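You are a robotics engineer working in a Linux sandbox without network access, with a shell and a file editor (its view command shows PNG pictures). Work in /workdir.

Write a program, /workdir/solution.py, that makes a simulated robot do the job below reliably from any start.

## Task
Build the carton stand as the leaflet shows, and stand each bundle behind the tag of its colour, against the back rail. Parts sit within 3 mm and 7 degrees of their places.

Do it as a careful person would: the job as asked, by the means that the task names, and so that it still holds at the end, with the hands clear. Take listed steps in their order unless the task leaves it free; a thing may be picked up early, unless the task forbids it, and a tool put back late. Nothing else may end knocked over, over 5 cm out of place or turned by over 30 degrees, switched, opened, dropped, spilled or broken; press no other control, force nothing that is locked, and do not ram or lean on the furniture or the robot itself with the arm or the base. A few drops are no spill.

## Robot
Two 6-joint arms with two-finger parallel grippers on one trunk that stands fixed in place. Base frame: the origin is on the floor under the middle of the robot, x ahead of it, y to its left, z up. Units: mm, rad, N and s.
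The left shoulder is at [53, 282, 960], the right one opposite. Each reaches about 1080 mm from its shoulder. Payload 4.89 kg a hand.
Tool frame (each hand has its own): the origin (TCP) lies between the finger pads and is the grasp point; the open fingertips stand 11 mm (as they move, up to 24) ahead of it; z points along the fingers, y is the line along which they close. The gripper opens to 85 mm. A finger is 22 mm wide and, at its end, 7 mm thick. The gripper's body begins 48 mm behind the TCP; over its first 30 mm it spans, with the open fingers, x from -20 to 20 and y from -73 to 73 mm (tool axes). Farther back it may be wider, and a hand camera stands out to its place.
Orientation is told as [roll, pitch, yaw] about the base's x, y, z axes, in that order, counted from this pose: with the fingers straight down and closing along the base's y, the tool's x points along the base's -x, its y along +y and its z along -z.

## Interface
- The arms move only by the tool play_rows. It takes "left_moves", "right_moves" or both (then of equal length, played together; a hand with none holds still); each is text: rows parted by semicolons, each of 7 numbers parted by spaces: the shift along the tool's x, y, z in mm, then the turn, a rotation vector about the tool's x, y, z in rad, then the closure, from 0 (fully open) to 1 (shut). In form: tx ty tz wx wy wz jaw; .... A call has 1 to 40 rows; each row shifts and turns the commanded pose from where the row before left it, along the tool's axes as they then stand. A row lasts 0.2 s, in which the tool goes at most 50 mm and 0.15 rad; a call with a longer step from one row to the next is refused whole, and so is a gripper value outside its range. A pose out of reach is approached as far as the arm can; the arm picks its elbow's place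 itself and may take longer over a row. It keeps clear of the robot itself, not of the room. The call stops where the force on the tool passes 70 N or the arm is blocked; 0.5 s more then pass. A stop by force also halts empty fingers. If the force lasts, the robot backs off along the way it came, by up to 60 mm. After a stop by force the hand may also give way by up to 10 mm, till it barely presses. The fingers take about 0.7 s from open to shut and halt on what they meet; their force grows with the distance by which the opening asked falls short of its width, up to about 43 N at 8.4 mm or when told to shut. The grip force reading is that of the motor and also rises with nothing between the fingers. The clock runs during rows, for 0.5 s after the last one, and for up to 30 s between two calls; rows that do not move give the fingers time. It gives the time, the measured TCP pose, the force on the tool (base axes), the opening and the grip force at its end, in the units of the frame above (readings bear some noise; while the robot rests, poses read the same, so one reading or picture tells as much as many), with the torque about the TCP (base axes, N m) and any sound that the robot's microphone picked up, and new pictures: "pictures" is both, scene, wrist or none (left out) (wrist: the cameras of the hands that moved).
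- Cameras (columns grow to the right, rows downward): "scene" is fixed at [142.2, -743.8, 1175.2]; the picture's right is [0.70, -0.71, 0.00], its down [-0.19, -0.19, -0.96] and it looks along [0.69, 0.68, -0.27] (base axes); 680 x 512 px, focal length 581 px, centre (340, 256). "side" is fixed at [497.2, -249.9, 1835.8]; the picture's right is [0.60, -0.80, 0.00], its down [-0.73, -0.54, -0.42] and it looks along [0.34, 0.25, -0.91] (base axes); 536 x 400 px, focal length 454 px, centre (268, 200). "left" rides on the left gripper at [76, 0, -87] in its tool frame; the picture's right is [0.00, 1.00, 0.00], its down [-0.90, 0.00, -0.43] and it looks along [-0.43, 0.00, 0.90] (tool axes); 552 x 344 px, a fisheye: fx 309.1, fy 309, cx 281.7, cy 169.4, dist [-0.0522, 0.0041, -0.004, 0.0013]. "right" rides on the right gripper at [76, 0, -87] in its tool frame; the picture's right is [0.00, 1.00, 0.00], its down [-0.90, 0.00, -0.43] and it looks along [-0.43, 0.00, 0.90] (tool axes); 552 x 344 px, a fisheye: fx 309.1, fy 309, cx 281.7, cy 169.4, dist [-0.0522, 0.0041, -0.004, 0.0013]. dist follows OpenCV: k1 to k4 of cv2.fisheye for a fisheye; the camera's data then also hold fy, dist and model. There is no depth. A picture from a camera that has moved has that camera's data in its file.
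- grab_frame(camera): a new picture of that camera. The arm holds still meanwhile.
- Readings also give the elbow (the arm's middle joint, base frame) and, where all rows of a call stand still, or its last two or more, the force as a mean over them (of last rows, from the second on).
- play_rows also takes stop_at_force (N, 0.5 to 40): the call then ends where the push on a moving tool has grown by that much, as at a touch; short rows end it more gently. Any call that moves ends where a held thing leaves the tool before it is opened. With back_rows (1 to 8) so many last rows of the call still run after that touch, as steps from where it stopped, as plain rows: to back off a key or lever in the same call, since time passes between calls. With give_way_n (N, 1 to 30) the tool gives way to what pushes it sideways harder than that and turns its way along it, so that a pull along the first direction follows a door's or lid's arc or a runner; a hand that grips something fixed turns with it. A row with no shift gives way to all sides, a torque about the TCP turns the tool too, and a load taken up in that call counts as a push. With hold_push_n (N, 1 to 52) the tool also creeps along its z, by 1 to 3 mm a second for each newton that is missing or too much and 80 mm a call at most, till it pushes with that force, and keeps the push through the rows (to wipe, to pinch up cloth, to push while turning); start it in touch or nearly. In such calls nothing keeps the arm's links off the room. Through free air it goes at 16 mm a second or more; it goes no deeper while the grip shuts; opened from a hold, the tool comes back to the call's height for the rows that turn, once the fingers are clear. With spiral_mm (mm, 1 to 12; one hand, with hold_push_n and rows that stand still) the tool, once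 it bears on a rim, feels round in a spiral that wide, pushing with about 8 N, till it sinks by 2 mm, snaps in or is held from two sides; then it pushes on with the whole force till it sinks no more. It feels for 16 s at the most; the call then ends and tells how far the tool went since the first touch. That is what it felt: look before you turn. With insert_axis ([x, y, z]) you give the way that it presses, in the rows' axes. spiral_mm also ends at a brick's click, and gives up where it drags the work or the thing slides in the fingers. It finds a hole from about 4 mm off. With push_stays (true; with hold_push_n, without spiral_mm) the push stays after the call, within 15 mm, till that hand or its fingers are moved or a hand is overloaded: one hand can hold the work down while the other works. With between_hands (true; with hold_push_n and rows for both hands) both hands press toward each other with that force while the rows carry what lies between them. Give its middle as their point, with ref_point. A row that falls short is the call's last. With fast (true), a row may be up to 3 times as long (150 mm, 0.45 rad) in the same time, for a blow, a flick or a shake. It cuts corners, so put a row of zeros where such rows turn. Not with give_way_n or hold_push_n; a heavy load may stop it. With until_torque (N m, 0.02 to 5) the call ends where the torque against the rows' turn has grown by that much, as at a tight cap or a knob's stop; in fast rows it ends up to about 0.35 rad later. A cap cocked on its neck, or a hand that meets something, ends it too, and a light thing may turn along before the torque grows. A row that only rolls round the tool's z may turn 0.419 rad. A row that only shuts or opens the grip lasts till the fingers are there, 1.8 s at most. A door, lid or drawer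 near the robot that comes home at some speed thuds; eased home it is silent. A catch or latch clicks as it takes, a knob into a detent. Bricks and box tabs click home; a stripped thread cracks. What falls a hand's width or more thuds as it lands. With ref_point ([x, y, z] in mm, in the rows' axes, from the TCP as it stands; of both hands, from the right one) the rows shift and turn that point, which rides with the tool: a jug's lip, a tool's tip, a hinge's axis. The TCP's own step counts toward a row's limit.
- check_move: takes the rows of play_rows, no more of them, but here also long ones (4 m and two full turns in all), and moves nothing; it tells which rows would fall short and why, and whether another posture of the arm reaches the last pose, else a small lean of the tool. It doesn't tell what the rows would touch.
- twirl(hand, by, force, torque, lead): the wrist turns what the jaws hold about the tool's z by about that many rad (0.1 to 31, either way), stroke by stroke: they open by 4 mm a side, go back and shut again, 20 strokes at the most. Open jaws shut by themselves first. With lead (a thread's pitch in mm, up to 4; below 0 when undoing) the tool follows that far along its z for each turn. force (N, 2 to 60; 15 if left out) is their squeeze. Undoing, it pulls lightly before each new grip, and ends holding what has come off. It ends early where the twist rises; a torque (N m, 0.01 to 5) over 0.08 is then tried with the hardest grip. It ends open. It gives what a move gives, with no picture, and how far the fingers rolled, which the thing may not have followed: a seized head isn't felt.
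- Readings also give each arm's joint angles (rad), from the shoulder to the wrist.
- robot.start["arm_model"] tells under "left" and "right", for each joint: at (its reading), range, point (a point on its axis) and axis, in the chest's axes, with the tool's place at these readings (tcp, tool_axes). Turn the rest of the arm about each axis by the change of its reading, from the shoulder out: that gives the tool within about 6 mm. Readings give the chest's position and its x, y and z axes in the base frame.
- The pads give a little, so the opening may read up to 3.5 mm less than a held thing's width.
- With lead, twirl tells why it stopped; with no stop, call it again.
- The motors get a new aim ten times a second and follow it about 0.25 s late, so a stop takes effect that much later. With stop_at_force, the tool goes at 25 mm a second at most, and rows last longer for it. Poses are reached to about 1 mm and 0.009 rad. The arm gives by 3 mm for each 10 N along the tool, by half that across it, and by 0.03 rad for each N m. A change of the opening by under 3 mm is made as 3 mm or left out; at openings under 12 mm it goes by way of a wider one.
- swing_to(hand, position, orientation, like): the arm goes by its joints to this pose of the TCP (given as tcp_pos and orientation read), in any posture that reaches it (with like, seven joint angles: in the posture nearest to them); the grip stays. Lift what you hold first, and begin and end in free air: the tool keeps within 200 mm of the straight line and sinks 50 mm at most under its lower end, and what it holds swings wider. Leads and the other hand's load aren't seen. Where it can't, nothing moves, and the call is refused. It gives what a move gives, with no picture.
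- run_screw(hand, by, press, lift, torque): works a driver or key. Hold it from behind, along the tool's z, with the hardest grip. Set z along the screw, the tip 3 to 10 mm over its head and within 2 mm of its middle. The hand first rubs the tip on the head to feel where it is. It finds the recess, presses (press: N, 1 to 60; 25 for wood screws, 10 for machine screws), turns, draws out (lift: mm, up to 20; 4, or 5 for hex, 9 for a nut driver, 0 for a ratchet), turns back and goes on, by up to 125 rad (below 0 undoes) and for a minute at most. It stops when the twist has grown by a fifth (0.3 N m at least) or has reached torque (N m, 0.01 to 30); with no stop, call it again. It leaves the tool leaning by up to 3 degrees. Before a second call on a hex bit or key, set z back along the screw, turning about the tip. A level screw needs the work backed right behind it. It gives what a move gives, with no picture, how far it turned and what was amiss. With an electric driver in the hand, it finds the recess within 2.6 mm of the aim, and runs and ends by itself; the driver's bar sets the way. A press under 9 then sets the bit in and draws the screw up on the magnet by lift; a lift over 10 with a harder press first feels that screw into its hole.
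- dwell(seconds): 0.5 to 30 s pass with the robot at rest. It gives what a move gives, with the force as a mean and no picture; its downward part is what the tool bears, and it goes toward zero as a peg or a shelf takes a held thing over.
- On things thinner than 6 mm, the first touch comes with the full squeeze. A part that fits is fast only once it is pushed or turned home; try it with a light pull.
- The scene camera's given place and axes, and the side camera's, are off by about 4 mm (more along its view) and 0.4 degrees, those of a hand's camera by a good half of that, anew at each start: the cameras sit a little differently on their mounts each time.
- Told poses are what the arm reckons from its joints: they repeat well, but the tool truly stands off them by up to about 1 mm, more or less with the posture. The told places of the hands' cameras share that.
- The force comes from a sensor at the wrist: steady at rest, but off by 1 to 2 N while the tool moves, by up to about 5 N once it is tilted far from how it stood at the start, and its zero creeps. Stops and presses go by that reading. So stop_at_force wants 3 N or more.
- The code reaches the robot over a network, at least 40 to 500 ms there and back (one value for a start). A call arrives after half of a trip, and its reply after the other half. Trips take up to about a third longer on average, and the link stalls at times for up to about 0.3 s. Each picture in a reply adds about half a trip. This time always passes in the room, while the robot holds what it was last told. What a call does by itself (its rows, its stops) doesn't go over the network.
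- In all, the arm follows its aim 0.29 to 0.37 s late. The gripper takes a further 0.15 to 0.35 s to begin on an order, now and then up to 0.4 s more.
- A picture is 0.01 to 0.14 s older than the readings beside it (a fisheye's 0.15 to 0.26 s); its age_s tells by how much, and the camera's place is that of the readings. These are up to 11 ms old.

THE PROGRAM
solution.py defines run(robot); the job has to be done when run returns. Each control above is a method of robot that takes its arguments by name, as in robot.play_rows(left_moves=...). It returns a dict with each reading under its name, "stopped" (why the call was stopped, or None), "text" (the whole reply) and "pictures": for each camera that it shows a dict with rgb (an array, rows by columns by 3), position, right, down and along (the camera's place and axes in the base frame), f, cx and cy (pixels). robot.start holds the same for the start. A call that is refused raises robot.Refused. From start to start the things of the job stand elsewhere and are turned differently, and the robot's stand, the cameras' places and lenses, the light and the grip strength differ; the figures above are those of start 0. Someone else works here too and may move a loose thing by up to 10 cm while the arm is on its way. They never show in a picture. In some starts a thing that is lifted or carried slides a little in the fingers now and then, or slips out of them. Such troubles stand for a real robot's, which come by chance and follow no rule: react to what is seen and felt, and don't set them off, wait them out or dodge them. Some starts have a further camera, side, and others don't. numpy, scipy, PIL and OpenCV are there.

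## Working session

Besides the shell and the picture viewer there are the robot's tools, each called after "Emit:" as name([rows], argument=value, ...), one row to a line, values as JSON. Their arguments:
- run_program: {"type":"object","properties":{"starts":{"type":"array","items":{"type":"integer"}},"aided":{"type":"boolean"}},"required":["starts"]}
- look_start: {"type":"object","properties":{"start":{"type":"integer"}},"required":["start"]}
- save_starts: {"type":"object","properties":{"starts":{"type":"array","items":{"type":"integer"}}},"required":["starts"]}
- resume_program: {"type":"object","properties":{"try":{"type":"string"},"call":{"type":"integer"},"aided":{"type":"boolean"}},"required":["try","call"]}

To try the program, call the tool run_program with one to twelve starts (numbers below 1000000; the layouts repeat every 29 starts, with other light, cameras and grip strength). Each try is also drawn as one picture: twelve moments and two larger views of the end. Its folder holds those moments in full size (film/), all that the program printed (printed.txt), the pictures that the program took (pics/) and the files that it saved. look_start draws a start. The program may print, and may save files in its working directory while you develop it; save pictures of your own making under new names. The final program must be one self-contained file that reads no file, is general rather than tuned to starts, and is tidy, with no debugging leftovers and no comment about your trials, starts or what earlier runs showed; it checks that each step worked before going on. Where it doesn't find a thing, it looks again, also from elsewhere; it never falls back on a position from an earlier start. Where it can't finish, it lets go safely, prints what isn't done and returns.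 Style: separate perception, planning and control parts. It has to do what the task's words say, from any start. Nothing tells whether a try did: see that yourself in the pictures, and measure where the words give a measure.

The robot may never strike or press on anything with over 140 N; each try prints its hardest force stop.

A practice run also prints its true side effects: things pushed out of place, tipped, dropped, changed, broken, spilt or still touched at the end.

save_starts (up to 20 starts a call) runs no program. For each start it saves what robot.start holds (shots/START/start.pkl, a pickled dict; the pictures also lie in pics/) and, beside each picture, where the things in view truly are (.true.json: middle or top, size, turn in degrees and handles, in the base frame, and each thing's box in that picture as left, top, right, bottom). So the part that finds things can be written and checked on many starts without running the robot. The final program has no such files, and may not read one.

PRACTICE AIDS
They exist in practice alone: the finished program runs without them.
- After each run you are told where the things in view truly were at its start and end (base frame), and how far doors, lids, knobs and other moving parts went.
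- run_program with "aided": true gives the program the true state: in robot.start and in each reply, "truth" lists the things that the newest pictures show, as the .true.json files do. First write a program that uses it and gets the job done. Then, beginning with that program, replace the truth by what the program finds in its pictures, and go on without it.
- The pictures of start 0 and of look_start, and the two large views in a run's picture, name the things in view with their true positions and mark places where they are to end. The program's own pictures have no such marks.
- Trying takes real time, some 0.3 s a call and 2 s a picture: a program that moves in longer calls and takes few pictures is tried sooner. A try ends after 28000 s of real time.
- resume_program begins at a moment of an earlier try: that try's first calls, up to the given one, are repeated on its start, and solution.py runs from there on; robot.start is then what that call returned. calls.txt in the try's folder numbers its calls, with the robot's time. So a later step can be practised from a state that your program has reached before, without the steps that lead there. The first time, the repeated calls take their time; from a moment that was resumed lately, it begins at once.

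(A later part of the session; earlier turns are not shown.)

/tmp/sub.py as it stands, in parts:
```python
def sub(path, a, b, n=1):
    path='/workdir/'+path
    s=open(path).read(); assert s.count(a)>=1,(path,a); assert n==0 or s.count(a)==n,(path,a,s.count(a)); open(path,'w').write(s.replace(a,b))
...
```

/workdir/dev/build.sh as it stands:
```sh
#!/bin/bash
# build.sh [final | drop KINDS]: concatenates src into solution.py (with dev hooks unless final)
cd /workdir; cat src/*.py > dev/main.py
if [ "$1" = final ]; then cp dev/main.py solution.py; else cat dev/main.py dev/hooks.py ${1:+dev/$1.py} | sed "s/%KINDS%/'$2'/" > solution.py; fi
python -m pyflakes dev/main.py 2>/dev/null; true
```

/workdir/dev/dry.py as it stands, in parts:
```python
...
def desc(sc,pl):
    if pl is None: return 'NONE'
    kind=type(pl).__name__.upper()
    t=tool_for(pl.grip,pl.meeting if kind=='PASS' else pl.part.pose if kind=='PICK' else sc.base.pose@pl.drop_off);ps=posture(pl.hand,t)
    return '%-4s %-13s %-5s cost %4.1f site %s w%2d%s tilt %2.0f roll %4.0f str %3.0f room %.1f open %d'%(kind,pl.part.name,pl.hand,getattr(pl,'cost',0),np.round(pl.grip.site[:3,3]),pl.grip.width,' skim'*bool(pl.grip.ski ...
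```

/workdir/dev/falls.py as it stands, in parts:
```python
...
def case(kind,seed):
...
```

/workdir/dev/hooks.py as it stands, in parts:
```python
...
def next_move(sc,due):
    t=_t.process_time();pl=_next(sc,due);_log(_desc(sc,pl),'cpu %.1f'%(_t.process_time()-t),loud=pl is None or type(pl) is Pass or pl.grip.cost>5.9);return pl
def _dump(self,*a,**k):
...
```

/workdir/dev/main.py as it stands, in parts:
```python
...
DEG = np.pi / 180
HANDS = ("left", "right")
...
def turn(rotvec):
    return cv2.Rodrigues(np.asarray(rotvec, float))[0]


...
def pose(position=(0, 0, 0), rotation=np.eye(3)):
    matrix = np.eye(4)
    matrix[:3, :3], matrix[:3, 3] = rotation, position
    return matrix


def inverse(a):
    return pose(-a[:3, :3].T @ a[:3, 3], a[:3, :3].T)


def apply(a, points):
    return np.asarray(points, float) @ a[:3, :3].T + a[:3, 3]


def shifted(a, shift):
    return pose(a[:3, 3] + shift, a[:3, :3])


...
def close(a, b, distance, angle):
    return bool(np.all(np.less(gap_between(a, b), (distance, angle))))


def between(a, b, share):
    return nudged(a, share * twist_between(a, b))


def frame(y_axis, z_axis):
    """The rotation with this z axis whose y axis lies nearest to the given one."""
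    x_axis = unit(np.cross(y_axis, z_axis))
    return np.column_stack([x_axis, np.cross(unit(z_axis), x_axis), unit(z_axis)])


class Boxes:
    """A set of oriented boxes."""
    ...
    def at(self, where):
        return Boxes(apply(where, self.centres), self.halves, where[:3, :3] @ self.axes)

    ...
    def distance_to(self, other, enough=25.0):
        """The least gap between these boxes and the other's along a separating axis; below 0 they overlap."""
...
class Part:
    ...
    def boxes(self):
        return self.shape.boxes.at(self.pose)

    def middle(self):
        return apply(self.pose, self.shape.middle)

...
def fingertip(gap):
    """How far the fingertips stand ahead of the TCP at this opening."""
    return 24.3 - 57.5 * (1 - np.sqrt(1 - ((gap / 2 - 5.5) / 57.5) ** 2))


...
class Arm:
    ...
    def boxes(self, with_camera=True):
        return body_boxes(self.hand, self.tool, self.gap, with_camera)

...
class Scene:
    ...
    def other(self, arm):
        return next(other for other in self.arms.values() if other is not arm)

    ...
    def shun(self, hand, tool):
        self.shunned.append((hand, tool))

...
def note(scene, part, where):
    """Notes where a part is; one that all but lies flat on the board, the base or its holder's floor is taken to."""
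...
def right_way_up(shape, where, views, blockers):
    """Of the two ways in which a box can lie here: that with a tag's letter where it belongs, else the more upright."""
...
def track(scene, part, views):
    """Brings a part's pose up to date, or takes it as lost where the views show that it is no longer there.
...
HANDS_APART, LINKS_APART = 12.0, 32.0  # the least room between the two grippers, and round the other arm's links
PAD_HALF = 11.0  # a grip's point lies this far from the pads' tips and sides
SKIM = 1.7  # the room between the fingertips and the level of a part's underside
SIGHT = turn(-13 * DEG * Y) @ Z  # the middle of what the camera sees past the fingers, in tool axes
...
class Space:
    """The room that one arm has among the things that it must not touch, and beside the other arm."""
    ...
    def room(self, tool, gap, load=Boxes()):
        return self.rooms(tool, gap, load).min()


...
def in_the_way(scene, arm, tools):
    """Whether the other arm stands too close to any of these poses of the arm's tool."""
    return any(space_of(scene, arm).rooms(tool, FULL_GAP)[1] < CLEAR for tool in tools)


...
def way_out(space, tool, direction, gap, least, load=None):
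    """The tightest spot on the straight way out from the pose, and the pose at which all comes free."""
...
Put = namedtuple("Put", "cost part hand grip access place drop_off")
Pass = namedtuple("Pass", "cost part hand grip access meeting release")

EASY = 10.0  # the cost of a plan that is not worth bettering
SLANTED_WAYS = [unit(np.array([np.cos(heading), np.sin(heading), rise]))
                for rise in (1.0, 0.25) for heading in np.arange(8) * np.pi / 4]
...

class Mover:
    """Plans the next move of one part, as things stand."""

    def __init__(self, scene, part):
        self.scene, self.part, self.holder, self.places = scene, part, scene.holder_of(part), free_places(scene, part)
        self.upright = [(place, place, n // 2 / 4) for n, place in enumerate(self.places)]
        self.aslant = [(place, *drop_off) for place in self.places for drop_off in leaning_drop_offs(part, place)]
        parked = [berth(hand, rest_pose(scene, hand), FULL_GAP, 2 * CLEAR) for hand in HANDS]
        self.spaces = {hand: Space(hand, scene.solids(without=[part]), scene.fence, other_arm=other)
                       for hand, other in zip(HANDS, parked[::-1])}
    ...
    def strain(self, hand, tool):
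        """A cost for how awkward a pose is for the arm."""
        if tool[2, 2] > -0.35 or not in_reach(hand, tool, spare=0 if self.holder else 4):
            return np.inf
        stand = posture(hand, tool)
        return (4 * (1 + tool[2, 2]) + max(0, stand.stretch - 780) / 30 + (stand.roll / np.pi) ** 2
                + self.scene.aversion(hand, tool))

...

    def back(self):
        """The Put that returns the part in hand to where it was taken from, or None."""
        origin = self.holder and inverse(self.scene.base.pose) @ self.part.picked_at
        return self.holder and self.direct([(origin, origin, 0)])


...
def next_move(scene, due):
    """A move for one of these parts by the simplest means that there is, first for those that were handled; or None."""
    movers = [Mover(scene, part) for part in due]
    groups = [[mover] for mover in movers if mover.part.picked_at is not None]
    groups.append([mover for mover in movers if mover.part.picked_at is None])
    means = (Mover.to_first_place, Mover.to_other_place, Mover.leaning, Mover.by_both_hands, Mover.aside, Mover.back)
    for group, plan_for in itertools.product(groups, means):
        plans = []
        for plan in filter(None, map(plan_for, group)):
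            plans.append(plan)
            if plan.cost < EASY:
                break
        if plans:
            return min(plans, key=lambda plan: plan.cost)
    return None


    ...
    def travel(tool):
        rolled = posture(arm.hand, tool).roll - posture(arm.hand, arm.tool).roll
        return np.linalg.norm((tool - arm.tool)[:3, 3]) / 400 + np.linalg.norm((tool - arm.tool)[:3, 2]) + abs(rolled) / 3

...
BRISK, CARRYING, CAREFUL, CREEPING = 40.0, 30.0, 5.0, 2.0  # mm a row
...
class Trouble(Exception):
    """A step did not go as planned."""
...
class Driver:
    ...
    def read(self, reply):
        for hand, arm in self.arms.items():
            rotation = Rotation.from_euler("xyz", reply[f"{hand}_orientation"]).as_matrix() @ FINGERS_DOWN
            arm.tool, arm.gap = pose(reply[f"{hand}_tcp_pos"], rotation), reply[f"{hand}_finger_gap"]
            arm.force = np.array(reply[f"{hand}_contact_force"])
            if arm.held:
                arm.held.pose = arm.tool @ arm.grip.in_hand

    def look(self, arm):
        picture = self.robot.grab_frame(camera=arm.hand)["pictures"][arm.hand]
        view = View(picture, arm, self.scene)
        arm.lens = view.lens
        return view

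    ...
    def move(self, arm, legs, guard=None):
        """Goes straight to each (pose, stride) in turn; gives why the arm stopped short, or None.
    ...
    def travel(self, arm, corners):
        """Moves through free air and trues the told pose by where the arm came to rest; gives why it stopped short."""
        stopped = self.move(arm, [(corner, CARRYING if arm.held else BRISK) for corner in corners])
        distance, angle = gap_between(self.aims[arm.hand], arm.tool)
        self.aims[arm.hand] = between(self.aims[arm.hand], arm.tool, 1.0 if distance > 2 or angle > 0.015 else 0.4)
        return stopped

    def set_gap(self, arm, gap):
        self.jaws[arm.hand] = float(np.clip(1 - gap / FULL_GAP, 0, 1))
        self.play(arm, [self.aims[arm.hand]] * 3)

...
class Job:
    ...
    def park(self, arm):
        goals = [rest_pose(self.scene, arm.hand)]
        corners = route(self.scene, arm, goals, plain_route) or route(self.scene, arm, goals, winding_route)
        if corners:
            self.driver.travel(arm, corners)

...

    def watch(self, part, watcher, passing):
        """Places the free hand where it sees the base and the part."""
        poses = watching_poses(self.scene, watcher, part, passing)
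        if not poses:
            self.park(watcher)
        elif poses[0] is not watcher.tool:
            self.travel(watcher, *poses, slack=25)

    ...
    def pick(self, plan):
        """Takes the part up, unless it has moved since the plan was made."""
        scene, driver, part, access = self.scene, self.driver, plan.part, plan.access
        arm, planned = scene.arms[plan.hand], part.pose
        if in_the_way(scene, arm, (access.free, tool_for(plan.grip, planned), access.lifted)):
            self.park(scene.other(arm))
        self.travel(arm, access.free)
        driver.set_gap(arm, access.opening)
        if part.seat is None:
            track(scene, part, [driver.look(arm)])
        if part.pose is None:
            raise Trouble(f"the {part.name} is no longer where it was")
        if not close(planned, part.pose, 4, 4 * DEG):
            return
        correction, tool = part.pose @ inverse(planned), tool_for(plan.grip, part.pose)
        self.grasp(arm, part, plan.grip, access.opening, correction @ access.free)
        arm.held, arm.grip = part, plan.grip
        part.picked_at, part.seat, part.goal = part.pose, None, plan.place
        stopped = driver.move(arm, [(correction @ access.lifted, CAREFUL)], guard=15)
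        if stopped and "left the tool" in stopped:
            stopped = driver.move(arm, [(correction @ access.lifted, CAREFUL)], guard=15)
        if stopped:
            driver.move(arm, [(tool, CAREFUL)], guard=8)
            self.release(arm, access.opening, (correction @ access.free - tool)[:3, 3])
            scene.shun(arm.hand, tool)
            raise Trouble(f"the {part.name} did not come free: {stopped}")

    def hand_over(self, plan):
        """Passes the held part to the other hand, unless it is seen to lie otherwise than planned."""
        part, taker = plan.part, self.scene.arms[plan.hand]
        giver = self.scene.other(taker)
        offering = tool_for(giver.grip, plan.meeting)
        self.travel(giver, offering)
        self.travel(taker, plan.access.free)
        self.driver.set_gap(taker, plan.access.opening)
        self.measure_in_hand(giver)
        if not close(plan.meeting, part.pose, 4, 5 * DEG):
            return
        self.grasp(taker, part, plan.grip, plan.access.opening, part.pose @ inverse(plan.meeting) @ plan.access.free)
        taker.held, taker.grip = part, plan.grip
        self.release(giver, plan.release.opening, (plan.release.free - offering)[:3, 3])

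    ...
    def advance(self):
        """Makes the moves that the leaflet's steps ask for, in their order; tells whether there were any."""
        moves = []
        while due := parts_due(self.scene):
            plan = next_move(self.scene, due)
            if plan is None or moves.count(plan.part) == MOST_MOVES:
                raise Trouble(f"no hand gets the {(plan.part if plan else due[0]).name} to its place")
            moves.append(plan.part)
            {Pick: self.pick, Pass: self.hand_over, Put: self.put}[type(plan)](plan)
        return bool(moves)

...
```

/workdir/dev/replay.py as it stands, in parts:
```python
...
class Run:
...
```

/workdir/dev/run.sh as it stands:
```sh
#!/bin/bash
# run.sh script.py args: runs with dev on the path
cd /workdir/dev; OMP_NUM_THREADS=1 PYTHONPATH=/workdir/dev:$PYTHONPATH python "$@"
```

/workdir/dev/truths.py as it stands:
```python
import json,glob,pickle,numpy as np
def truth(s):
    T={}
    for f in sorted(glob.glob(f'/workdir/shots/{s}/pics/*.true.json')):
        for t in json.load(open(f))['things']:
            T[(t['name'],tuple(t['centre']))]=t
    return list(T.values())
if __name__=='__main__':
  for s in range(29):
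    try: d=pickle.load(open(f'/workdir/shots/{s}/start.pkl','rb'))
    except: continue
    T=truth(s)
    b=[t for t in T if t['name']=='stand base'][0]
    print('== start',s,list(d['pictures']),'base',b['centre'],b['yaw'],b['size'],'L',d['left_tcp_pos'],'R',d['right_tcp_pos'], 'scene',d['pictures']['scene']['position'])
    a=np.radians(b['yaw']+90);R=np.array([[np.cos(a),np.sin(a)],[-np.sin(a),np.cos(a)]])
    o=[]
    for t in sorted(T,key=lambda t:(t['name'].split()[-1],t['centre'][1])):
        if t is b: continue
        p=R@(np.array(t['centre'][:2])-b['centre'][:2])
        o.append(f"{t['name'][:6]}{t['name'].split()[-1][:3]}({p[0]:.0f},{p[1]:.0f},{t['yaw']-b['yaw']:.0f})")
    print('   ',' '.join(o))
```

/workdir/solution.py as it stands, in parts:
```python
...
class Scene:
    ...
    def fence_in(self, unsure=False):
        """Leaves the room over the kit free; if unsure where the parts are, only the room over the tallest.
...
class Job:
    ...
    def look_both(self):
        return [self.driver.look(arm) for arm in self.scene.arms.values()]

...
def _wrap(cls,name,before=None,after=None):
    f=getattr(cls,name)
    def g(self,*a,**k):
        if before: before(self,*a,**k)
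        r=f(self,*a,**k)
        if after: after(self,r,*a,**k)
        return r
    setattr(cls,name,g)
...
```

```bash
cd /workdir; cat dev/falls.py dev/dry.py dev/util.py; grep -E "DROP|FOUND|NONE" runs/018_start21/log.txt | head -20
```

```text
"""falls.py KIND SEED...: a part of this kind lies at random; plans (no routes) until it is in place"""
from dry import *
def case(kind,seed):
    rng=np.random.default_rng(seed);n=int(rng.integers(29));sc=scene_of(n);B=sc.base.pose
    steps=dict(hoop=sc.hoops,rail=[sc.rail],tag=sc.tags,bundle=sc.bundles)
    for k,ps in steps.items():
        ps=list(ps)
        if k==kind:
            if k!='hoop': rng.shuffle(ps)
            i=int(rng.integers(len(ps)));p=ps[i];ps=ps[:i]
        for q in ps:
            pl=free_places(sc,q)[0];q.picked_at=q.pose;note(sc,q,B@pl)
        if k==kind: break
    p.picked_at=p.pose;p.goal=free_places(sc,p)[0];a,b=p.middle(),(B@p.goal)[:3,3]
    for _ in range(3000):
        xy=a+(b-a)*rng.random()+rng.normal(0,35,3)
        ups=dict(hoop=[Y,-Y],rail=[X,-X,Z,-Z],tag=[X,-X,X,-X,Y],bundle=[Z,Z,-Z,X])[kind];up=ups[rng.integers(len(ups))]
        R=turn((rng.uniform(-np.pi,np.pi) if kind in('hoop','tag') else rng.normal(0,.3))*Z)
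        R0=frame(Y if abs(up[1])<.5 else X,up).T
        if kind in('rail','bundle'): R=R@B[:3,:3]
        w=pose(xy,R@R0)@pose(-p.shape.middle)
        on=abs(apply(inverse(B),xy)[:2]).max()<115
        w=resting(p.shape,w,sc.level+22*on)
        if p.shape.boxes.at(w).distance_to(sc.solids(without=[p]))>-.01 and (np.clip(xy[:2],*sc.spread)==xy[:2]).all() and xy[0]>sc.spread[0,0] and not(kind=='rail' and -40<apply(inverse(B),xy)[0]<80): break
    if kind in('rail','bundle'): w=right_way_up(p.shape,w,[],None)
    note(sc,p,w);return n,sc,p
def solve(sc,p,verbose=False):
    out=[]
    for _ in range(9):
        if p.in_place(): return True,out
        pl=next_move(sc,[p])
        if verbose: print(desc(sc,pl))
        if pl is None: return False,out
        arm=sc.arms[pl.hand];out.append(type(pl).__name__+'~'*bool(pl.grip.skims and type(pl) is Pick))
        if type(pl) is Pick: arm.held,arm.grip=p,pl.grip;p.picked_at,p.seat,p.goal=p.pose,None,pl.place
        elif type(pl) is Pass: sc.other(arm).held=None;arm.held,arm.grip=p,pl.grip;p.pose=pl.meeting
        else: arm.held=None;note(sc,p,sc.base.pose@pl.place)
    return False,out
if __name__=='__main__':
    kind=sys.argv[1];seeds=range(int(sys.argv[2]),int(sys.argv[3])) if len(sys.argv)>3 else [int(sys.argv[2])];tally={}
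    for s in seeds:
        n,sc,p=case(kind,s);w=inverse(sc.base.pose)@p.pose;t=time.time();ok,out=solve(sc,p,len(seeds)==1)
        key=' '.join(out) if ok else 'FAIL';tally[key]=tally.get(key,0)+1
        if not ok or time.time()-t>25: print(s,'L',n,p.name,'seated',len(sc.seated()),'uv',apply(w,p.shape.middle).round(),'up',w[2,:3].round(),'yaw %.0f'%(np.arctan2(*w[1::-1,2 if abs(w[2,2])<.5 else 0])/DEG),ok,out,'%.0fs'%(time.time()-t),flush=True)
    print(kind,tally)
from util import *
from truths import truth
def scene_of(s):
    sc=Scene();T=truth(s)
    d=pickle.load(open(f'/workdir/shots/{s}/start.pkl','rb'))
    for h,a in sc.arms.items():
        a.tool=pose(d[h+'_tcp_pos'],FINGERS_DOWN);a.lens=Lens(d['pictures'][h])
    hs=list(sc.hoops);sc.level=758
    for t in sorted(T,key=lambda t:t['name']!='stand base'):
        n=t['name'];yaw=(t['yaw']+90)*DEG;c=t['centre']
        if n=='stand base': sc.set_base(pose((c[0],c[1],780),turn(yaw*Z)));continue
        if n=='wire hoop':p=hs.pop(0)
        elif n=='back rail':p=sc.rail
        elif 'size tag' in n:p=[q for q in sc.tags if q.shape.tint==n.split()[0]][0]
        elif 'bundle' in n:p=[q for q in sc.bundles if q.shape.tint==n.split('-')[0]][0]
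        else: continue
        note(sc,p,pose((c[0],c[1],t['foot_top_z'][0]),turn(yaw*Z)))
    sc.fence_in()
    return sc
def desc(sc,pl):
    if pl is None: return 'NONE'
    kind=type(pl).__name__.upper()
    t=tool_for(pl.grip,pl.meeting if kind=='PASS' else pl.part.pose if kind=='PICK' else sc.base.pose@pl.drop_off);ps=posture(pl.hand,t)
    return '%-4s %-13s %-5s cost %4.1f site %s w%2d%s tilt %2.0f roll %4.0f str %3.0f room %.1f open %d'%(kind,pl.part.name,pl.hand,getattr(pl,'cost',0),np.round(pl.grip.site[:3,3]),pl.grip.width,' skim'*bool(pl.grip.skims),np.arccos(-t[2,2])/DEG,ps.roll/DEG,ps.stretch,pl.access.room,pl.access.opening)+(' lean %.0f'%(np.arccos(min(1,pl.drop_off[2,2]))/DEG) if kind=='PUT' else ' at %s'%t[:3,3].round())
import sys;sys.path.insert(0,'/workdir/dev')
from main import *
import main,json,pickle,glob,time
np.set_printoptions(precision=2,suppress=True,linewidth=200)
def loadview(f,gap=85,fix=None):
    d=json.load(open(f[:-4]+'.json'));d['rgb']=cv2.imread(f)[...,::-1].copy()
    sc=Scene();h='left' if 'left' in f else 'right';sc.arms={h:sc.arms[h]};a=sc.arms[h];a.gap=gap
    if fix: a.camera_fix=fix[a.hand]
    a.tool=pose(d['position'],frame(np.array(d['down']),np.array(d['along'])))@inverse(CAMERA_ON_TOOL)
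    v=View(d,a,sc);v.tool=a.tool;return v
def draw(v,items,others=Boxes(),s=2,crop=None,boxes=False):
    im=cv2.resize(np.clip(v.rgb*1.1,0,255).astype('u1'),None,fx=s,fy=s,interpolation=cv2.INTER_CUBIC)
    for k,(sh,w) in enumerate(items):
        rest=[a.boxes.at(b) for j,(a,b) in enumerate(items) if j!=k]
        e=find_edges(v,v.pose,sh,w,Boxes.joined([others,v.blind,*rest]),1)
        for p,f,m in zip(v.project(e.points),e.found,e.miss):
            cv2.circle(im,tuple(np.round((p+.5)*s-.5).astype(int)),1,(0,255,0) if f and abs(m)<1.2 else (255,0,255),-1)
    if boxes:
        for p in v.project(v.blind.only(slice(0,14)).skin(5)): cv2.circle(im,tuple(np.round((p+.5)*s).astype(int)),0,(0,255,255),-1)
    if crop: im=im[crop[1]*s:crop[3]*s,crop[0]*s:crop[2]*s]
    return im[...,::-1].copy()
def tile(ims,cols,out='/workdir/dev/a.png'):
    h=max(i.shape[0] for i in ims);w=max(i.shape[1] for i in ims)
    S=np.zeros(((len(ims)+cols-1)//cols*h,cols*w,3),'u1')
    for k,i in enumerate(ims): S[k//cols*h:k//cols*h+i.shape[0],k%cols*w:k%cols*w+i.shape[1]]=i
    cv2.imwrite(out,S)
def P6(p): return np.r_[p[:3,3],rotvec_of(p[:3,:3])/DEG]
[113   231s] DROP hoop 3 at [820. 166. 801.] gap 0.0
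[135   270s] FOUND hoop 3 [813. 127. 790.] up [0. 1. 0.]
[161   332s] DROP back rail at [ 913. -117.  865.] gap 0.0
[183   377s] FOUND back rail [ 892. -124.  789.] up [-1.  0. -0.]
[253   573s] DROP orange tag at [ 696. -108.  814.] gap 0.0
[274   615s] FOUND orange tag [ 698. -104.  793.] up [-0.02 -0.19  0.98]
[342   761s] FOUND orange bundle [ 809. -104.  841.] up [-0.  0.  1.]
[380   833s] DROP green bundle at [ 808. -234.  933.] gap 29.6
[400   871s] FOUND green bundle [ 808. -281.  775.] up [-0.  1.  0.]
[418   917s] NONE cpu 0.6
[431   936s] FOUND green bundle [ 808. -281.  775.] up [-0.  1. -0.]
[431   936s] NONE cpu 0.6
[443   955s] FOUND green bundle [ 808. -281.  775.] up [-0.  1. -0.]
[443   955s] NONE cpu 0.6
[455   974s] FOUND green bundle [ 808. -281.  775.] up [-0.  1. -0.]
[455   974s] NONE cpu 0.6
[467   992s] FOUND green bundle [ 808. -281.  775.] up [-0.  1. -0.]
[467   992s] NONE cpu 0.6
[479  1010s] FOUND green bundle [ 808. -281.  775.] up [-0.  1. -0.]
[479  1010s] NONE cpu 0.6
```

```bash
cd /workdir; dev/run.sh replay.py 021_start54 315 321 325 327; grep -E "PART .*bundle|NONE" runs/021_start54/log.txt | tail -14 | cut -c1-140; sed -n 395,422p runs/018_start21/calls.txt | tr '\n' ';'
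```

```text
[361   940s] PART blue bundle [ 804.99 -308.63  775.62    5.35 -110.36 -136.26]  
[361   940s] PART orange bundle [805.2  -96.18 780.05  -0.36  -0.05   0.06] seat OK
[361   940s] PART red bundle [ 795.63 -148.34  779.95    0.09   -0.43 -179.92] seat OK
[361   940s] NONE cpu 0.5
[373   964s] PART green bundle [824.6    7.61 779.82  -0.27  -0.06   0.04] seat OK
[373   964s] PART blue bundle [ 805.01 -308.66  775.59    5.33 -110.36 -136.24]  
[373   964s] PART orange bundle [805.17 -96.12 779.87  -0.29  -0.04   0.07] seat OK
[373   964s] PART red bundle [ 795.64 -148.24  779.94    0.14   -0.41 -179.92] seat OK
[373   964s] NONE cpu 0.6
[385   989s] PART green bundle [824.8    7.58 779.68  -0.29  -0.05   0.09] seat OK
[385   989s] PART blue bundle [ 804.97 -308.7   775.63    5.32 -110.38 -136.25]  
[385   989s] PART orange bundle [805.26 -96.13 779.86  -0.25  -0.01   0.02] seat OK
[385   989s] PART red bundle [ 795.5  -148.24  779.98    0.1    -0.45 -179.89] seat OK
[385   989s] NONE cpu 0.6
395 862.2 s play_rows;396 862.3 s grab_frame;397 866.3 s play_rows;398 866.4 s grab_frame;399 870.6 s play_rows;400 870.7 s grab_frame;401 878.9 s play_rows;402 880.8 s play_rows;403 880.9 s grab_frame;404 884.0 s play_rows;405 886.2 s play_rows;406 888.1 s play_rows;407 893.1 s play_rows;408 899.9 s play_rows;409 904.5 s play_rows;410 904.5 s grab_frame;411 904.7 s grab_frame;412 909.6 s play_rows;413 911.4 s play_rows;414 913.2 s play_rows;415 914.9 s play_rows;416 917.2 s play_rows;417 917.2 s grab_frame;418 917.4 s grab_frame;419 920.0 s play_rows;420 922.2 s play_rows;421 922.2 s grab_frame;422 925.0 s play_rows;
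```

View /workdir/dev/a.png

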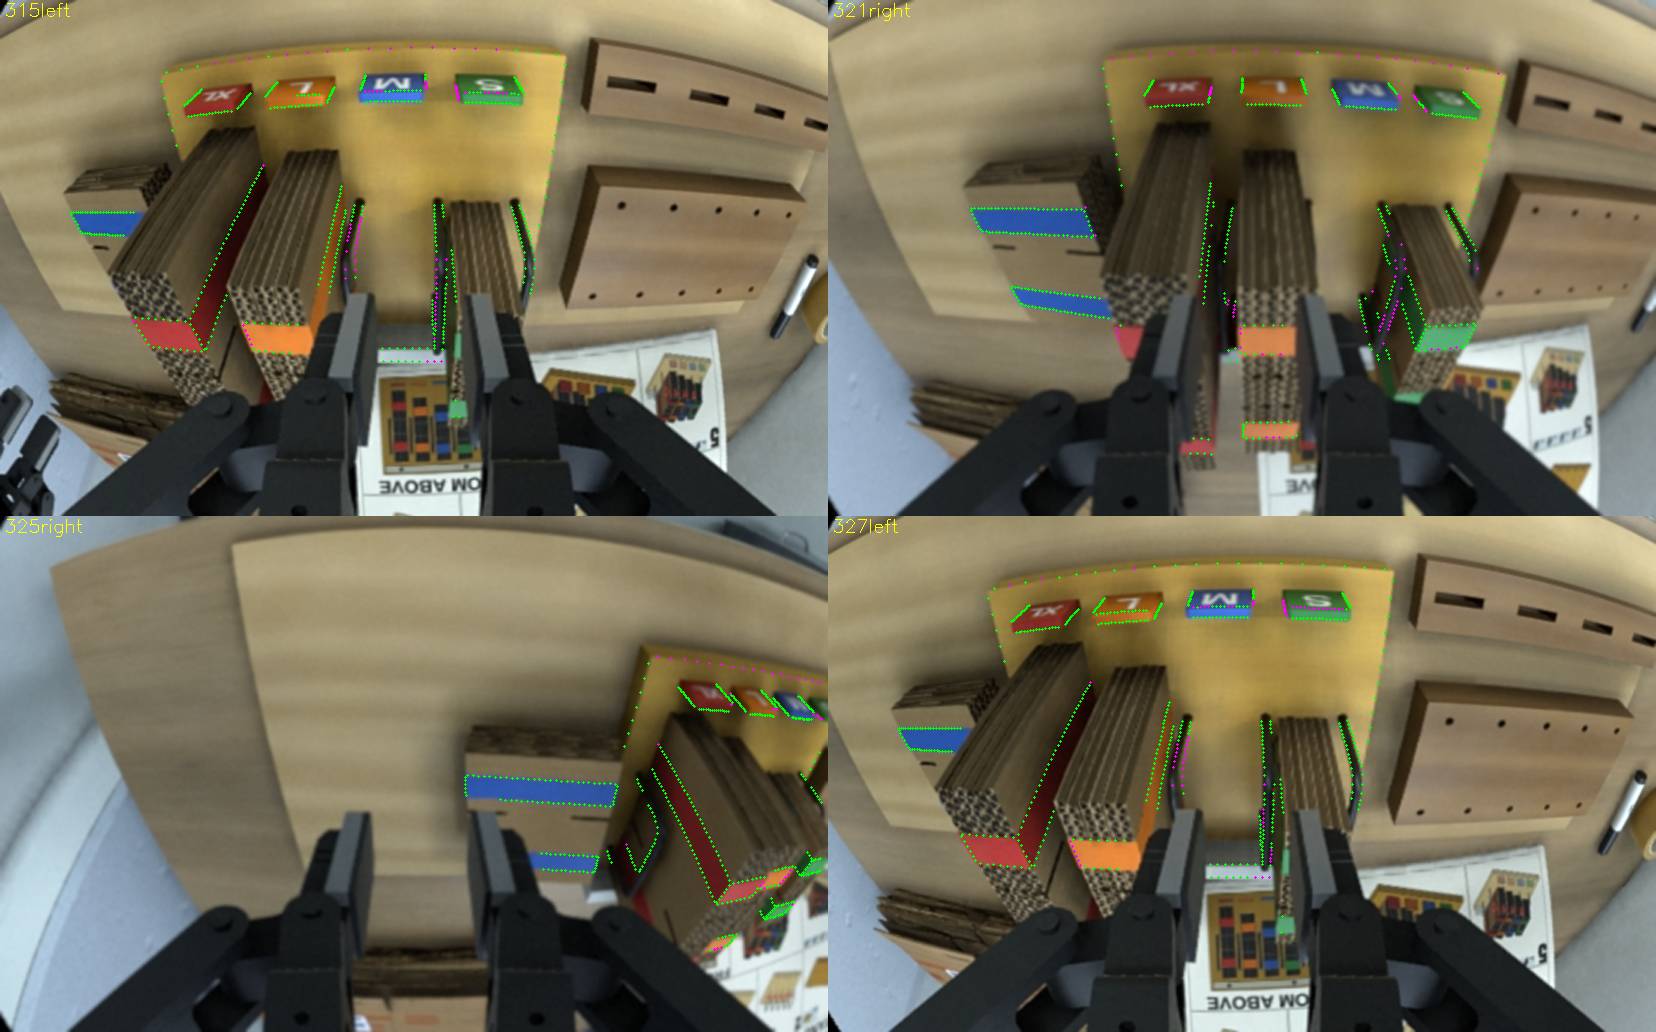

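```bash
cd /workdir; cat dev/sub.py; cat > /tmp/p.py <<'EOF'
from sub import *
sub(E,'''Pass = namedtuple("Pass", "cost part hand grip access meeting release")
''','''Pass = namedtuple("Pass", "cost part hand grip access meeting release")
Tip = namedtuple("Tip", "cost part hand above touch arc free stood")
''')
sub(E,'''class Mover:
''','''def tipping_arcs(part):
    """The ways to stand up a bundle that lies flat, too wide for the jaws: a cost, the tool's poses and the bundle's.

    A corner of the shut fingers presses on it close to a long edge and rolls it up over the edge beneath.
    The tool's first pose only touches; the others lie inside the bundle, by as much as the arm is to give.
    """
    length, thickness, height = 2 * part.shape.boxes.halves[0]
    up = part.pose[:3, 1] * np.sign(part.pose[2, 1])
    for side, lean, aside in itertools.product((1, -1), np.arange(-45, 46, 15) * DEG, (0, 0.2, -0.2)):
        outward, corner = side * part.pose[:3, 2], np.array([-PAD_HALF, PAD_THICKNESS * np.sign(lean), fingertip(0)])
        edge = pose(part.middle() + (height * outward - thickness * up) / 2 + aside * length * part.pose[:3, 0],
                    frame(np.cross(up, outward), up))
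        raised_by, tools, bodies = -np.arcsin(outward[2]), [], []
        for tilt, press in [(raised_by, 0)] + [(tilt, np.interp(tilt, *TIP_PRESS)) for tilt in np.linspace(raised_by, TIP_END, 12)]:
            rolled = edge @ pose(rotation=turn((tilt - raised_by) * Y))
            rotation = edge[:3, :3] @ turn((min(tilt, TIP_SLANT) - raised_by) * Y) @ turn(lean * X) @ np.diag([1, -1, -1])
            tools.append(pose(apply(rolled, (-TIP_INSET, 0, thickness - press)) - rotation @ corner, rotation))
            bodies.append(rolled @ inverse(edge) @ part.pose)
        if -2 * DEG < raised_by < 60 * DEG:
            yield 5 * abs(aside) + abs(lean), tools, bodies + [edge @ pose(rotation=turn((np.pi / 2 - raised_by) * Y)) @ inverse(edge) @ part.pose]


class Mover:
''')
sub(E,'''SLANTED_WAYS = [''','''TIP_INSET, TIP_SLANT, TIP_END = 5.0, 24 * DEG, 78 * DEG  # from the edge to the finger; its greatest slant; past the balance
TIP_PRESS = ((45 * DEG, TIP_END), (5.0, 8.0))  # by the bundle's tilt: how far the arm gives, or the edge slides
SLANTED_WAYS = [''')
sub(E,'''PAD_HALF = 11.0  # a grip's point lies this far from the pads' tips and sides
''','''PAD_HALF, PAD_THICKNESS = 11.0, 7.5  # a grip's point lies in the middle of the pads' last 22 mm
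''')
sub(E,'''    def back(self):
''','''    def tipping(self):
        """The best Tip for a bundle that lies flat, or None."""
        part, plans = self.part, []
        if self.holder or part.kind != "bundle" or abs(part.pose[2, 1]) < 0.5:
            return None
        solids = self.scene.solids(without=[part])
        for (cost, tools, bodies), hand in itertools.product(tipping_arcs(part), HANDS):
            cost += max(self.strain(hand, tool) for tool in tools)
            gaps = [part.shape.boxes.at(body).distance_to(solids) for body in bodies] if cost < np.inf else [0, -np.inf]
            if min(gaps) < min(gaps[0], 0) - 2 or min(self.spaces[hand].room(tool, 0) for tool in tools) < -0.5:
                continue
            stood = right_way_up(part.shape, bodies[-1], [], Boxes())
            above, free = (way_out(Space(hand, self.spaces[hand].solids, part.shape.boxes.at(body)), tool, -tool[:3, 2], 0, -np.inf)[1]
                           for tool, body in ((tools[0], part.pose), (tools[-1], stood)))
            if above is not None and free is not None:
                plans.append(Tip(cost + 12 / max(gaps[-1], 1), part, hand, above, tools[0], tools[1:], free, stood))
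        return min(plans, key=lambda plan: plan.cost, default=None)

    def back(self):
''')
sub(E,"Mover.by_both_hands, Mover.aside, Mover.back)","Mover.by_both_hands, Mover.aside, Mover.tipping, Mover.back)")
sub(G,'''    def hand_over(self, plan):
''','''    def tip_up(self, plan):
        """Rolls a bundle that lies flat up onto its edge, unless it has moved since the plan was made."""
        scene, driver, part = self.scene, self.driver, plan.part
        arm, planned, down = scene.arms[plan.hand], part.pose, plan.touch[:3, 2]
        if in_the_way(scene, arm, (plan.above, plan.touch, plan.arc[-1], plan.free)):
            self.park(scene.other(arm))
        self.travel(arm, plan.above)
        driver.set_gap(arm, 0)
        self.recheck(arm, part)
        if not close(planned, part.pose, 2, 2 * DEG):
            return
        touched = driver.move(arm, [(shifted(plan.touch, -4 * down), CAREFUL), (shifted(plan.touch, 5 * down), CREEPING / 2)], guard=4)
        scene.shun(arm.hand, plan.touch)
        if not touched or not close(arm.tool, plan.touch, 5, 3 * DEG):
            driver.move(arm, [(plan.above, CAREFUL)])
            raise Trouble(f"the fingers did not come down on the {part.name}")
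        correction = (arm.tool - plan.touch)[:3, 3] @ down * down
        driver.move(arm, [(shifted(tool, correction), CAREFUL) for tool in plan.arc])
        driver.move(arm, [(between(arm.tool, plan.free, 0.1), CREEPING / 2), (plan.free, CAREFUL)])
        note(scene, part, plan.stood)
        self.recheck(arm, part)

    def hand_over(self, plan):
''')
sub(G,'''        if part.seat is None:
            track(scene, part, [driver.look(arm)])
        if part.pose is None:
            raise Trouble(f"the {part.name} is no longer where it was")
''','''        if part.seat is None:
            self.recheck(arm, part)
''')
sub(G,'''    def watch(self, part, watcher, passing):
''','''    def recheck(self, arm, part):
        track(self.scene, part, [self.driver.look(arm)])
        if part.pose is None:
            raise Trouble(f"the {part.name} is not where it was thought to be")

    def watch(self, part, watcher, passing):
''')
sub(G,"{Pick: self.pick, Pass: self.hand_over, Put: self.put}","{Pick: self.pick, Tip: self.tip_up, Pass: self.hand_over, Put: self.put}")
for f in ('/workdir/dev/hooks.py','/workdir/dev/dry.py'):
    sub(f,'''    kind=type(pl).__name__.upper()
''','''    kind=type(pl).__name__.upper()
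    if kind=='TIP': return 'TIP  %s %s cost %.1f touch %s z %s end %s stood %s'%(pl.part.name,pl.hand,pl.cost,pl.touch[:3,3].round(),pl.touch[:3,2].round(2),pl.arc[-1][:3,3].round(),pl.stood[:3,3].round())
''')
sub('/workdir/dev/hooks.py',"type(pl) is Pass or pl.grip.cost>5.9","type(pl) in (Pass,Tip) or pl.grip.cost>5.9")
sub('/workdir/dev/falls.py',"out.append(type(pl).__name__+'~'*bool(pl.grip.skims and type(pl) is Pick))","out.append(type(pl).__name__+'~'*bool(type(pl) is Pick and pl.grip.skims))")
sub('/workdir/dev/falls.py',"        elif type(pl) is Pass:","        elif type(pl) is Tip: note(sc,p,pl.stood)\n        elif type(pl) is Pass:")
sub('/workdir/dev/falls.py',"bundle=[Z,Z,-Z,X])","bundle=[Y,-Y] if FLATS else [Z,Z,-Z,X])")
sub('/workdir/dev/falls.py',"def case(","import os;FLATS=os.environ.get('FLATS')\ndef case(")
EOF
cd dev; ./run.sh /tmp/p.py && ./build.sh drop none; cat > /tmp/t.py <<'EOF'
from replay import *
from dry import desc
for name,n,pn in (('021_start54',327,'blue bundle'),('018_start21',421,'green bundle')):
    sc=Run(name).scene(n);p=part(sc,pn);t=time.time();pl=next_move(sc,[p]);print(desc(sc,pl),time.time()-t)
    if pl:
        for a in [pl.above,pl.touch,*pl.arc,pl.free]: print(a[:3,3],a[:3,2],apply(a,(-11,0,24.3)),apply(a,(11,0,24.3))[2])
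EOF
./run.sh /tmp/t.py
```

```text
def sub(path, a, b, n=1):
    path='/workdir/'+path
    s=open(path).read(); assert s.count(a)>=1,(path,a); assert n==0 or s.count(a)==n,(path,a,s.count(a)); open(path,'w').write(s.replace(a,b))
def span(path, a, b, new):
    """replaces from the start of a up to the start of b"""
    path='/workdir/'+path
    s=open(path).read(); assert s.count(a)==1,(a,s.count(a)); i=s.index(a); j=s.index(b,i+1) if b else len(s); open(path,'w').write(s[:i]+new+s[j:])
A,B,C,D,E,F,G=['src/'+n+'.py' for n in 'a_geometry b_kit c_robot d_perception e_planning f_control g_job'.split()]
NONE 0.8089008331298828
NONE 0.8050017356872559Traceback (most recent call last):
  File "/tmp/p.py", line 101, in <module>
        sub(f,'''    kind=type(pl).__name__.upper()
        ~~~^^^^^^^^^^^^^^^^^^^^^^^^^^^^^^^^^^^^^^^^
    ''','''    kind=type(pl).__name__.upper()
    ^^^^^^^^^^^^^^^^^^^^^^^^^^^^^^^^^^^^^^^^^
        if kind=='TIP': return 'TIP  %s %s cost %.1f touch %s z %s end %s stood %s'%(pl.part.name,pl.hand,pl.cost,pl.touch[:3,3].round(),pl.touch[:3,2].round(2),pl.arc[-1][:3,3].round(),pl.stood[:3,3].round())
        ^^^^^^^^^^^^^^^^^^^^^^^^^^^^^^^^^^^^^^^^^^^^^^^^^^^^^^^^^^^^^^^^^^^^^^^^^^^^^^^^^^^^^^^^^^^^^^^^^^^^^^^^^^^^^^^^^^^^^^^^^^^^^^^^^^^^^^^^^^^^^^^^^^^^^^^^^^^^^^^^^^^^^^^^^^^^^^^^^^^^^^^^^^^^^^^^^^^^^^^^^
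    ''')
    ^^^^
  File "/tmp/sub.py", line 3, in sub
    s=open(path).read(); assert s.count(a)>=1,(path,a); assert n==0 or s.count(a)==n,(path,a,s.count(a)); open(path,'w').write(s.replace(a,b))
      ~~~~^^^^^^
FileNotFoundError: [Errno 2] No such file or directory: '/workdir//workdir/dev/hooks.py'
```

```bash
cd /workdir; python - <<'EOF'
s=open('/tmp/p.py').read()
s="from sub import *\n"+s[s.index("for f in ('/workdir/dev/hooks.py'"):].replace('/workdir/dev/','dev/')
open('/tmp/p.py','w').write(s)
EOF
cd dev; ./run.sh /tmp/p.py && ./build.sh drop none; ./run.sh /tmp/t.py
```

```text
TIP  blue bundle right cost 1.2 touch [ 807. -323.  814.] z [-0.02  0.21 -0.98] end [ 809. -349.  787.] stood [ 806. -322.  759.] 1.0437231063842773
[ 807.81 -333.38  863.19] [-0.02  0.21 -0.98] [ 806.17 -317.65  841.71] 837.1339897435631
[ 806.64 -323.04  814.28] [-0.02  0.21 -0.98] [ 804.99 -307.32  792.8 ] 788.228023427608
[ 806.52 -322.01  809.39] [-0.02  0.21 -0.98] [ 804.87 -306.28  787.91] 783.3374267960126
[ 807.04 -327.18  807.35] [-0.03  0.31 -0.95] [ 805.18 -309.31  787.64] 780.8401252248384
[ 807.53 -332.11  804.78] [-0.04  0.4  -0.91] [ 805.48 -312.29  787.05] 778.1029559735606
[ 807.82 -335.04  803.86] [-0.04  0.4  -0.91] [ 805.77 -315.21  786.14] 777.1910174690872
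[ 808.1  -337.86  802.65] [-0.04  0.4  -0.91] [ 806.05 -318.03  784.92] 775.9765987527684
[ 808.37 -340.53  801.15] [-0.04  0.4  -0.91] [ 806.32 -320.71  783.42] 774.4730025292711
[ 808.59 -342.83  799.19] [-0.04  0.4  -0.91] [ 806.54 -323.01  781.46] 772.5140339074986
[ 808.78 -344.68  796.86] [-0.04  0.4  -0.91] [ 806.72 -324.86  779.13] 770.1861303797511
[ 808.93 -346.25  794.4 ] [-0.04  0.4  -0.91] [ 806.88 -326.42  776.67] 767.724714750536
[ 809.05 -347.52  791.84] [-0.04  0.4  -0.91] [ 807.   -327.7   774.11] 765.1632476187259
[ 809.14 -348.51  789.21] [-0.04  0.4  -0.91] [ 807.09 -328.68  771.48] 762.5352040027517
[ 809.2  -349.19  786.55] [-0.04  0.4  -0.91] [ 807.15 -329.37  768.82] 759.8736473209749
[ 811.37 -369.42  832.22] [-0.04  0.4  -0.91] [ 809.32 -349.59  814.5 ] 805.5507365160493
TIP  green bundle right cost 1.2 touch [ 809. -337.  816.] z [ 0.  0. -1.] end [ 810. -376.  786.] stood [ 809. -348.  758.] 1.166858196258545
[ 809.29 -337.31  866.27] [ 0.  0. -1.] [ 809.12 -326.31  841.97] 841.9650808282761
[ 809.29 -337.31  816.27] [ 0.  0. -1.] [ 809.12 -326.31  791.97] 791.9650808283261
[ 809.29 -337.31  811.27] [ 0.  0. -1.] [ 809.12 -326.31  786.97] 786.9650808283311
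[ 809.38 -343.81  810.12] [-0.    0.12 -0.99] [ 809.18 -329.89  787.36] 784.6467434620198
[ 809.48 -350.11  808.18] [-0.    0.24 -0.97] [ 809.23 -333.5   787.31] 781.9242916680191
[ 809.57 -356.14  805.47] [-0.01  0.36 -0.93] [ 809.28 -337.07  786.82] 778.8393705911424
[ 809.63 -360.51  803.61] [-0.01  0.41 -0.91] [ 809.34 -340.57  785.88] 776.9335548720006
[ 809.68 -363.88  802.24] [-0.01  0.41 -0.91] [ 809.39 -343.95  784.51] 775.5626553978329
[ 809.73 -367.05  800.46] [-0.01  0.41 -0.91] [ 809.43 -347.12  782.73] 773.7860357403046
[ 809.76 -369.66  798.03] [-0.01  0.41 -0.91] [ 809.47 -349.73  780.31] 771.3579019850351
[ 809.8  -371.74  795.22] [-0.01  0.41 -0.91] [ 809.5  -351.81  777.49] 768.5452360720296
[ 809.82 -373.41  792.24] [-0.01  0.41 -0.91] [ 809.53 -353.48  774.52] 765.5672560559293
[ 809.84 -374.67  789.15] [-0.01  0.41 -0.91] [ 809.54 -354.74  771.43] 762.4792765798546
[ 809.85 -375.52  786.01] [-0.01  0.41 -0.91] [ 809.56 -355.59  768.28] 759.3361102054704
[ 810.15 -395.85  831.69] [-0.01  0.41 -0.91] [ 809.86 -375.92  813.96] 805.0133830875548
```

```bash
cd /workdir; cat > dev/mkresume.py <<'EOF'
"""mkresume.py RUN SNAP [skip]: appends a dev-only state restore to solution.py, for resume_program"""
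from replay import *
import base64
r=Run(sys.argv[1]);d=r.snaps[int(sys.argv[2])]
def plain(x):
    if isinstance(x,np.ndarray): return ('nd',x.tolist())
    if isinstance(x,dict): return {k:plain(v) for k,v in x.items()}
    if isinstance(x,(tuple,list)): return [plain(v) for v in x]
    return x.item() if isinstance(x,np.generic) else x
open('/workdir/solution.py','a').write('''

# ---------------- dev: resume ----------------
def _un(x):
    if isinstance(x,tuple): return np.array(x[1])
    if isinstance(x,dict): return {k:_un(v) for k,v in x.items()}
    return [_un(v) for v in x] if isinstance(x,list) else x
inf=np.inf
_D=_un(%r)
def _restore(self,r,robot):
    sc=self.scene;d=_D;self.calibrated=True
    for h,(t,g,f) in d['arms'].items(): sc.arms[h].camera_fix=f
    for p in sc.parts:
        p.pose,lv,p.seat,h=d['parts'][p.name];p.holder=Boxes(h[0],h[1],h[2].reshape(-1,3,3))
        if p is sc.base: sc.level=lv
        p.goal,p.picked_at,p.lost_at=d['more'][p.name]
    if 'spread' in d: sc.spread=d['spread']
    sc.taken_stock=True;sc.fence_in();self.look_both()
    if %r:
        sv=self.survey
        def first(): self.survey=sv
        self.survey=first
_wrap(Job,'__init__',after=_restore)
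'''%(plain(dict(d,spread=r.scene(int(sys.argv[2])).spread)),len(sys.argv)>3))
EOF
cd dev; ./run.sh fake.py 3; ./build.sh drop none; ./run.sh mkresume.py 021_start54 327 skip; tail -c 600 ../solution.py
```

```text
   park right None
  71 PICK hoop 5        right cost  3.9 site [ 0.  0. 83.] w 6 tilt 20 roll   29 str 779 room 9.2 open 24 at [814. 149. 857.] 0.4s
  85 PUT  hoop 5        right cost  2.3 site [ 0.  0. 83.] w 6 tilt 20 roll   10 str 637 room 5.7 open 17 lean 0 0.0s
 107 PICK hoop 4        left  cost  2.8 site [ 0.  0. 83.] w 6 tilt 10 roll   -8 str 649 room 9.2 open 24 at [816. 194. 858.] 0.3s
 122 PUT  hoop 4        left  cost  1.4 site [ 0.  0. 83.] w 6 tilt 10 roll  -27 str 781 room 9.2 open 24 lean 0 0.0s
   park right None
 148 PICK hoop 3        left  cost  2.7 site [ 0.  0. 83.] w 6 tilt 10 roll   -5 str 637 room 9.2 open 24 at [816. 239. 858.] 0.2s
 161 PUT  hoop 3        left  cost  1.4 site [ 0.  0. 83.] w 6 tilt 10 roll  -24 str 752 room 9.2 open 24 lean 0 0.0s
 179 PICK hoop 2        left  cost  2.6 site [ 0.  0. 83.] w 6 tilt  0 roll   -1 str 672 room 9.2 open 24 at [817. 284. 858.] 0.2s
 191 PUT  hoop 2        left  cost  1.3 site [ 0.  0. 83.] w 6 tilt  0 roll  -20 str 765 room 9.2 open 24 lean 0 0.0s
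 211 PICK hoop 1        left  cost  2.6 site [ 0.  0. 83.] w 6 tilt  0 roll    2 str 665 room 9.2 open 24 at [817. 329. 858.] 0.2s
 224 PUT  hoop 1        left  cost  1.3 site [ 0.  0. 83.] w 6 tilt  0 roll  -16 str 742 room 9.2 open 24 lean 0 0.0s
 241 PICK back rail     right cost  5.5 site [  0. -13.  21.] w18 tilt 20 roll  -76 str 534 room 6.9 open 36 at [636. -51. 791.] 1.8s
 258 PUT  back rail     right cost  3.3 site [  0. -13.  21.] w18 tilt 20 roll  -80 str 796 room 5.2 open 29 lean 0 0.0s
   park left None
 285 PICK green tag     right cost  2.9 site [ 0.  0. 41.] w 6 tilt  0 roll  -55 str 781 room 9.0 open 24 at [688. 204. 816.] 0.2s
   park left None
 305 PUT  green tag     right cost  1.5 site [ 0.  0. 41.] w 6 tilt  0 roll  -65 str 681 room 9.0 open 24 lean 0 0.0s
 324 PICK blue tag      left  cost  3.1 site [ 0.  0. 41.] w 6 tilt  0 roll   93 str 528 room 9.0 open 24 at [687. 332. 816.] 0.2s
 341 PUT  blue tag      left  cost  1.5 site [ 0.  0. 41.] w 6 tilt  0 roll   65 str 661 room 9.0 open 24 lean 0 0.0s
   park right None
 366 PICK orange tag    right cost  2.9 site [ 0.  0. 41.] w 6 tilt  0 roll  -58 str 738 room 9.0 open 24 at [689. 140. 816.] 0.2s
   park left None
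 383 PUT  orange tag    right cost  1.5 site [ 0.  0. 41.] w 6 tilt  0 roll  -72 str 625 room 9.0 open 24 lean 0 0.0s
 402 PICK red tag       left  cost  3.0 site [ 0.  0. 41.] w 6 tilt  0 roll   87 str 541 room 9.0 open 24 at [688. 268. 816.] 0.2s
 415 PUT  red tag       left  cost  1.4 site [ 0.  0. 41.] w 6 tilt  0 roll   58 str 725 room 9.0 open 24 lean 0 0.0s
   park right None
 438 PICK orange bundle right cost  2.7 site [  0.   0. 109.] w34 tilt  0 roll    5 str 670 room 9.0 open 52 at [ 792. -207.  879.] 2.3s
   park left None
 455 PUT  orange bundle right cost  1.3 site [  0.   0. 109.] w34 tilt  0 roll   15 str 756 room 9.0 open 52 lean 0 0.0s
 477 PICK red bundle    right cost  7.3 site [  0.   0. 123.] w34 tilt  0 roll   -5 str 649 room 9.0 open 52 at [ 793. -339.  893.] 3.0s
 488 PUT  red bundle    right cost  6.0 site [  0.   0. 123.] w34 tilt  0 roll   12 str 730 room 2.0 open 39 lean 0 0.0s
 508 PICK green bundle  right cost  2.9 site [ 0.  0. 87.] w34 tilt 10 roll    0 str 604 room 9.0 open 52 at [ 791. -273.  857.] 0.2s
 521 PUT  green bundle  right cost  1.5 site [ 0.  0. 87.] w34 tilt 10 roll   22 str 775 room 8.5 open 52 lean 0 0.0s
   park left None
 549 PICK blue bundle   right cost  7.5 site [ 0.  0. 97.] w34 tilt 10 roll  -11 str 592 room 9.0 open 52 at [ 792. -405.  867.] 0.6s
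 563 PUT  blue bundle   right cost  6.1 site [ 0.  0. 97.] w34 tilt 10 roll   19 str 742 room 2.0 open 39 lean 0 0.0s
   park left None
   park right None
3 True sim 609 calls 196 pics 93 parks 11 cpu 26 slow 3.0 []
8]]), 'stock': True})
def _restore(self,r,robot):
    sc=self.scene;d=_D;self.calibrated=True
    for h,(t,g,f) in d['arms'].items(): sc.arms[h].camera_fix=f
    for p in sc.parts:
        p.pose,lv,p.seat,h=d['parts'][p.name];p.holder=Boxes(h[0],h[1],h[2].reshape(-1,3,3))
        if p is sc.base: sc.level=lv
        p.goal,p.picked_at,p.lost_at=d['more'][p.name]
    if 'spread' in d: sc.spread=d['spread']
    sc.taken_stock=True;sc.fence_in();self.look_both()
    if True:
        sv=self.survey
        def first(): self.survey=sv
        self.survey=first
_wrap(Job,'__init__',after=_restore)
```

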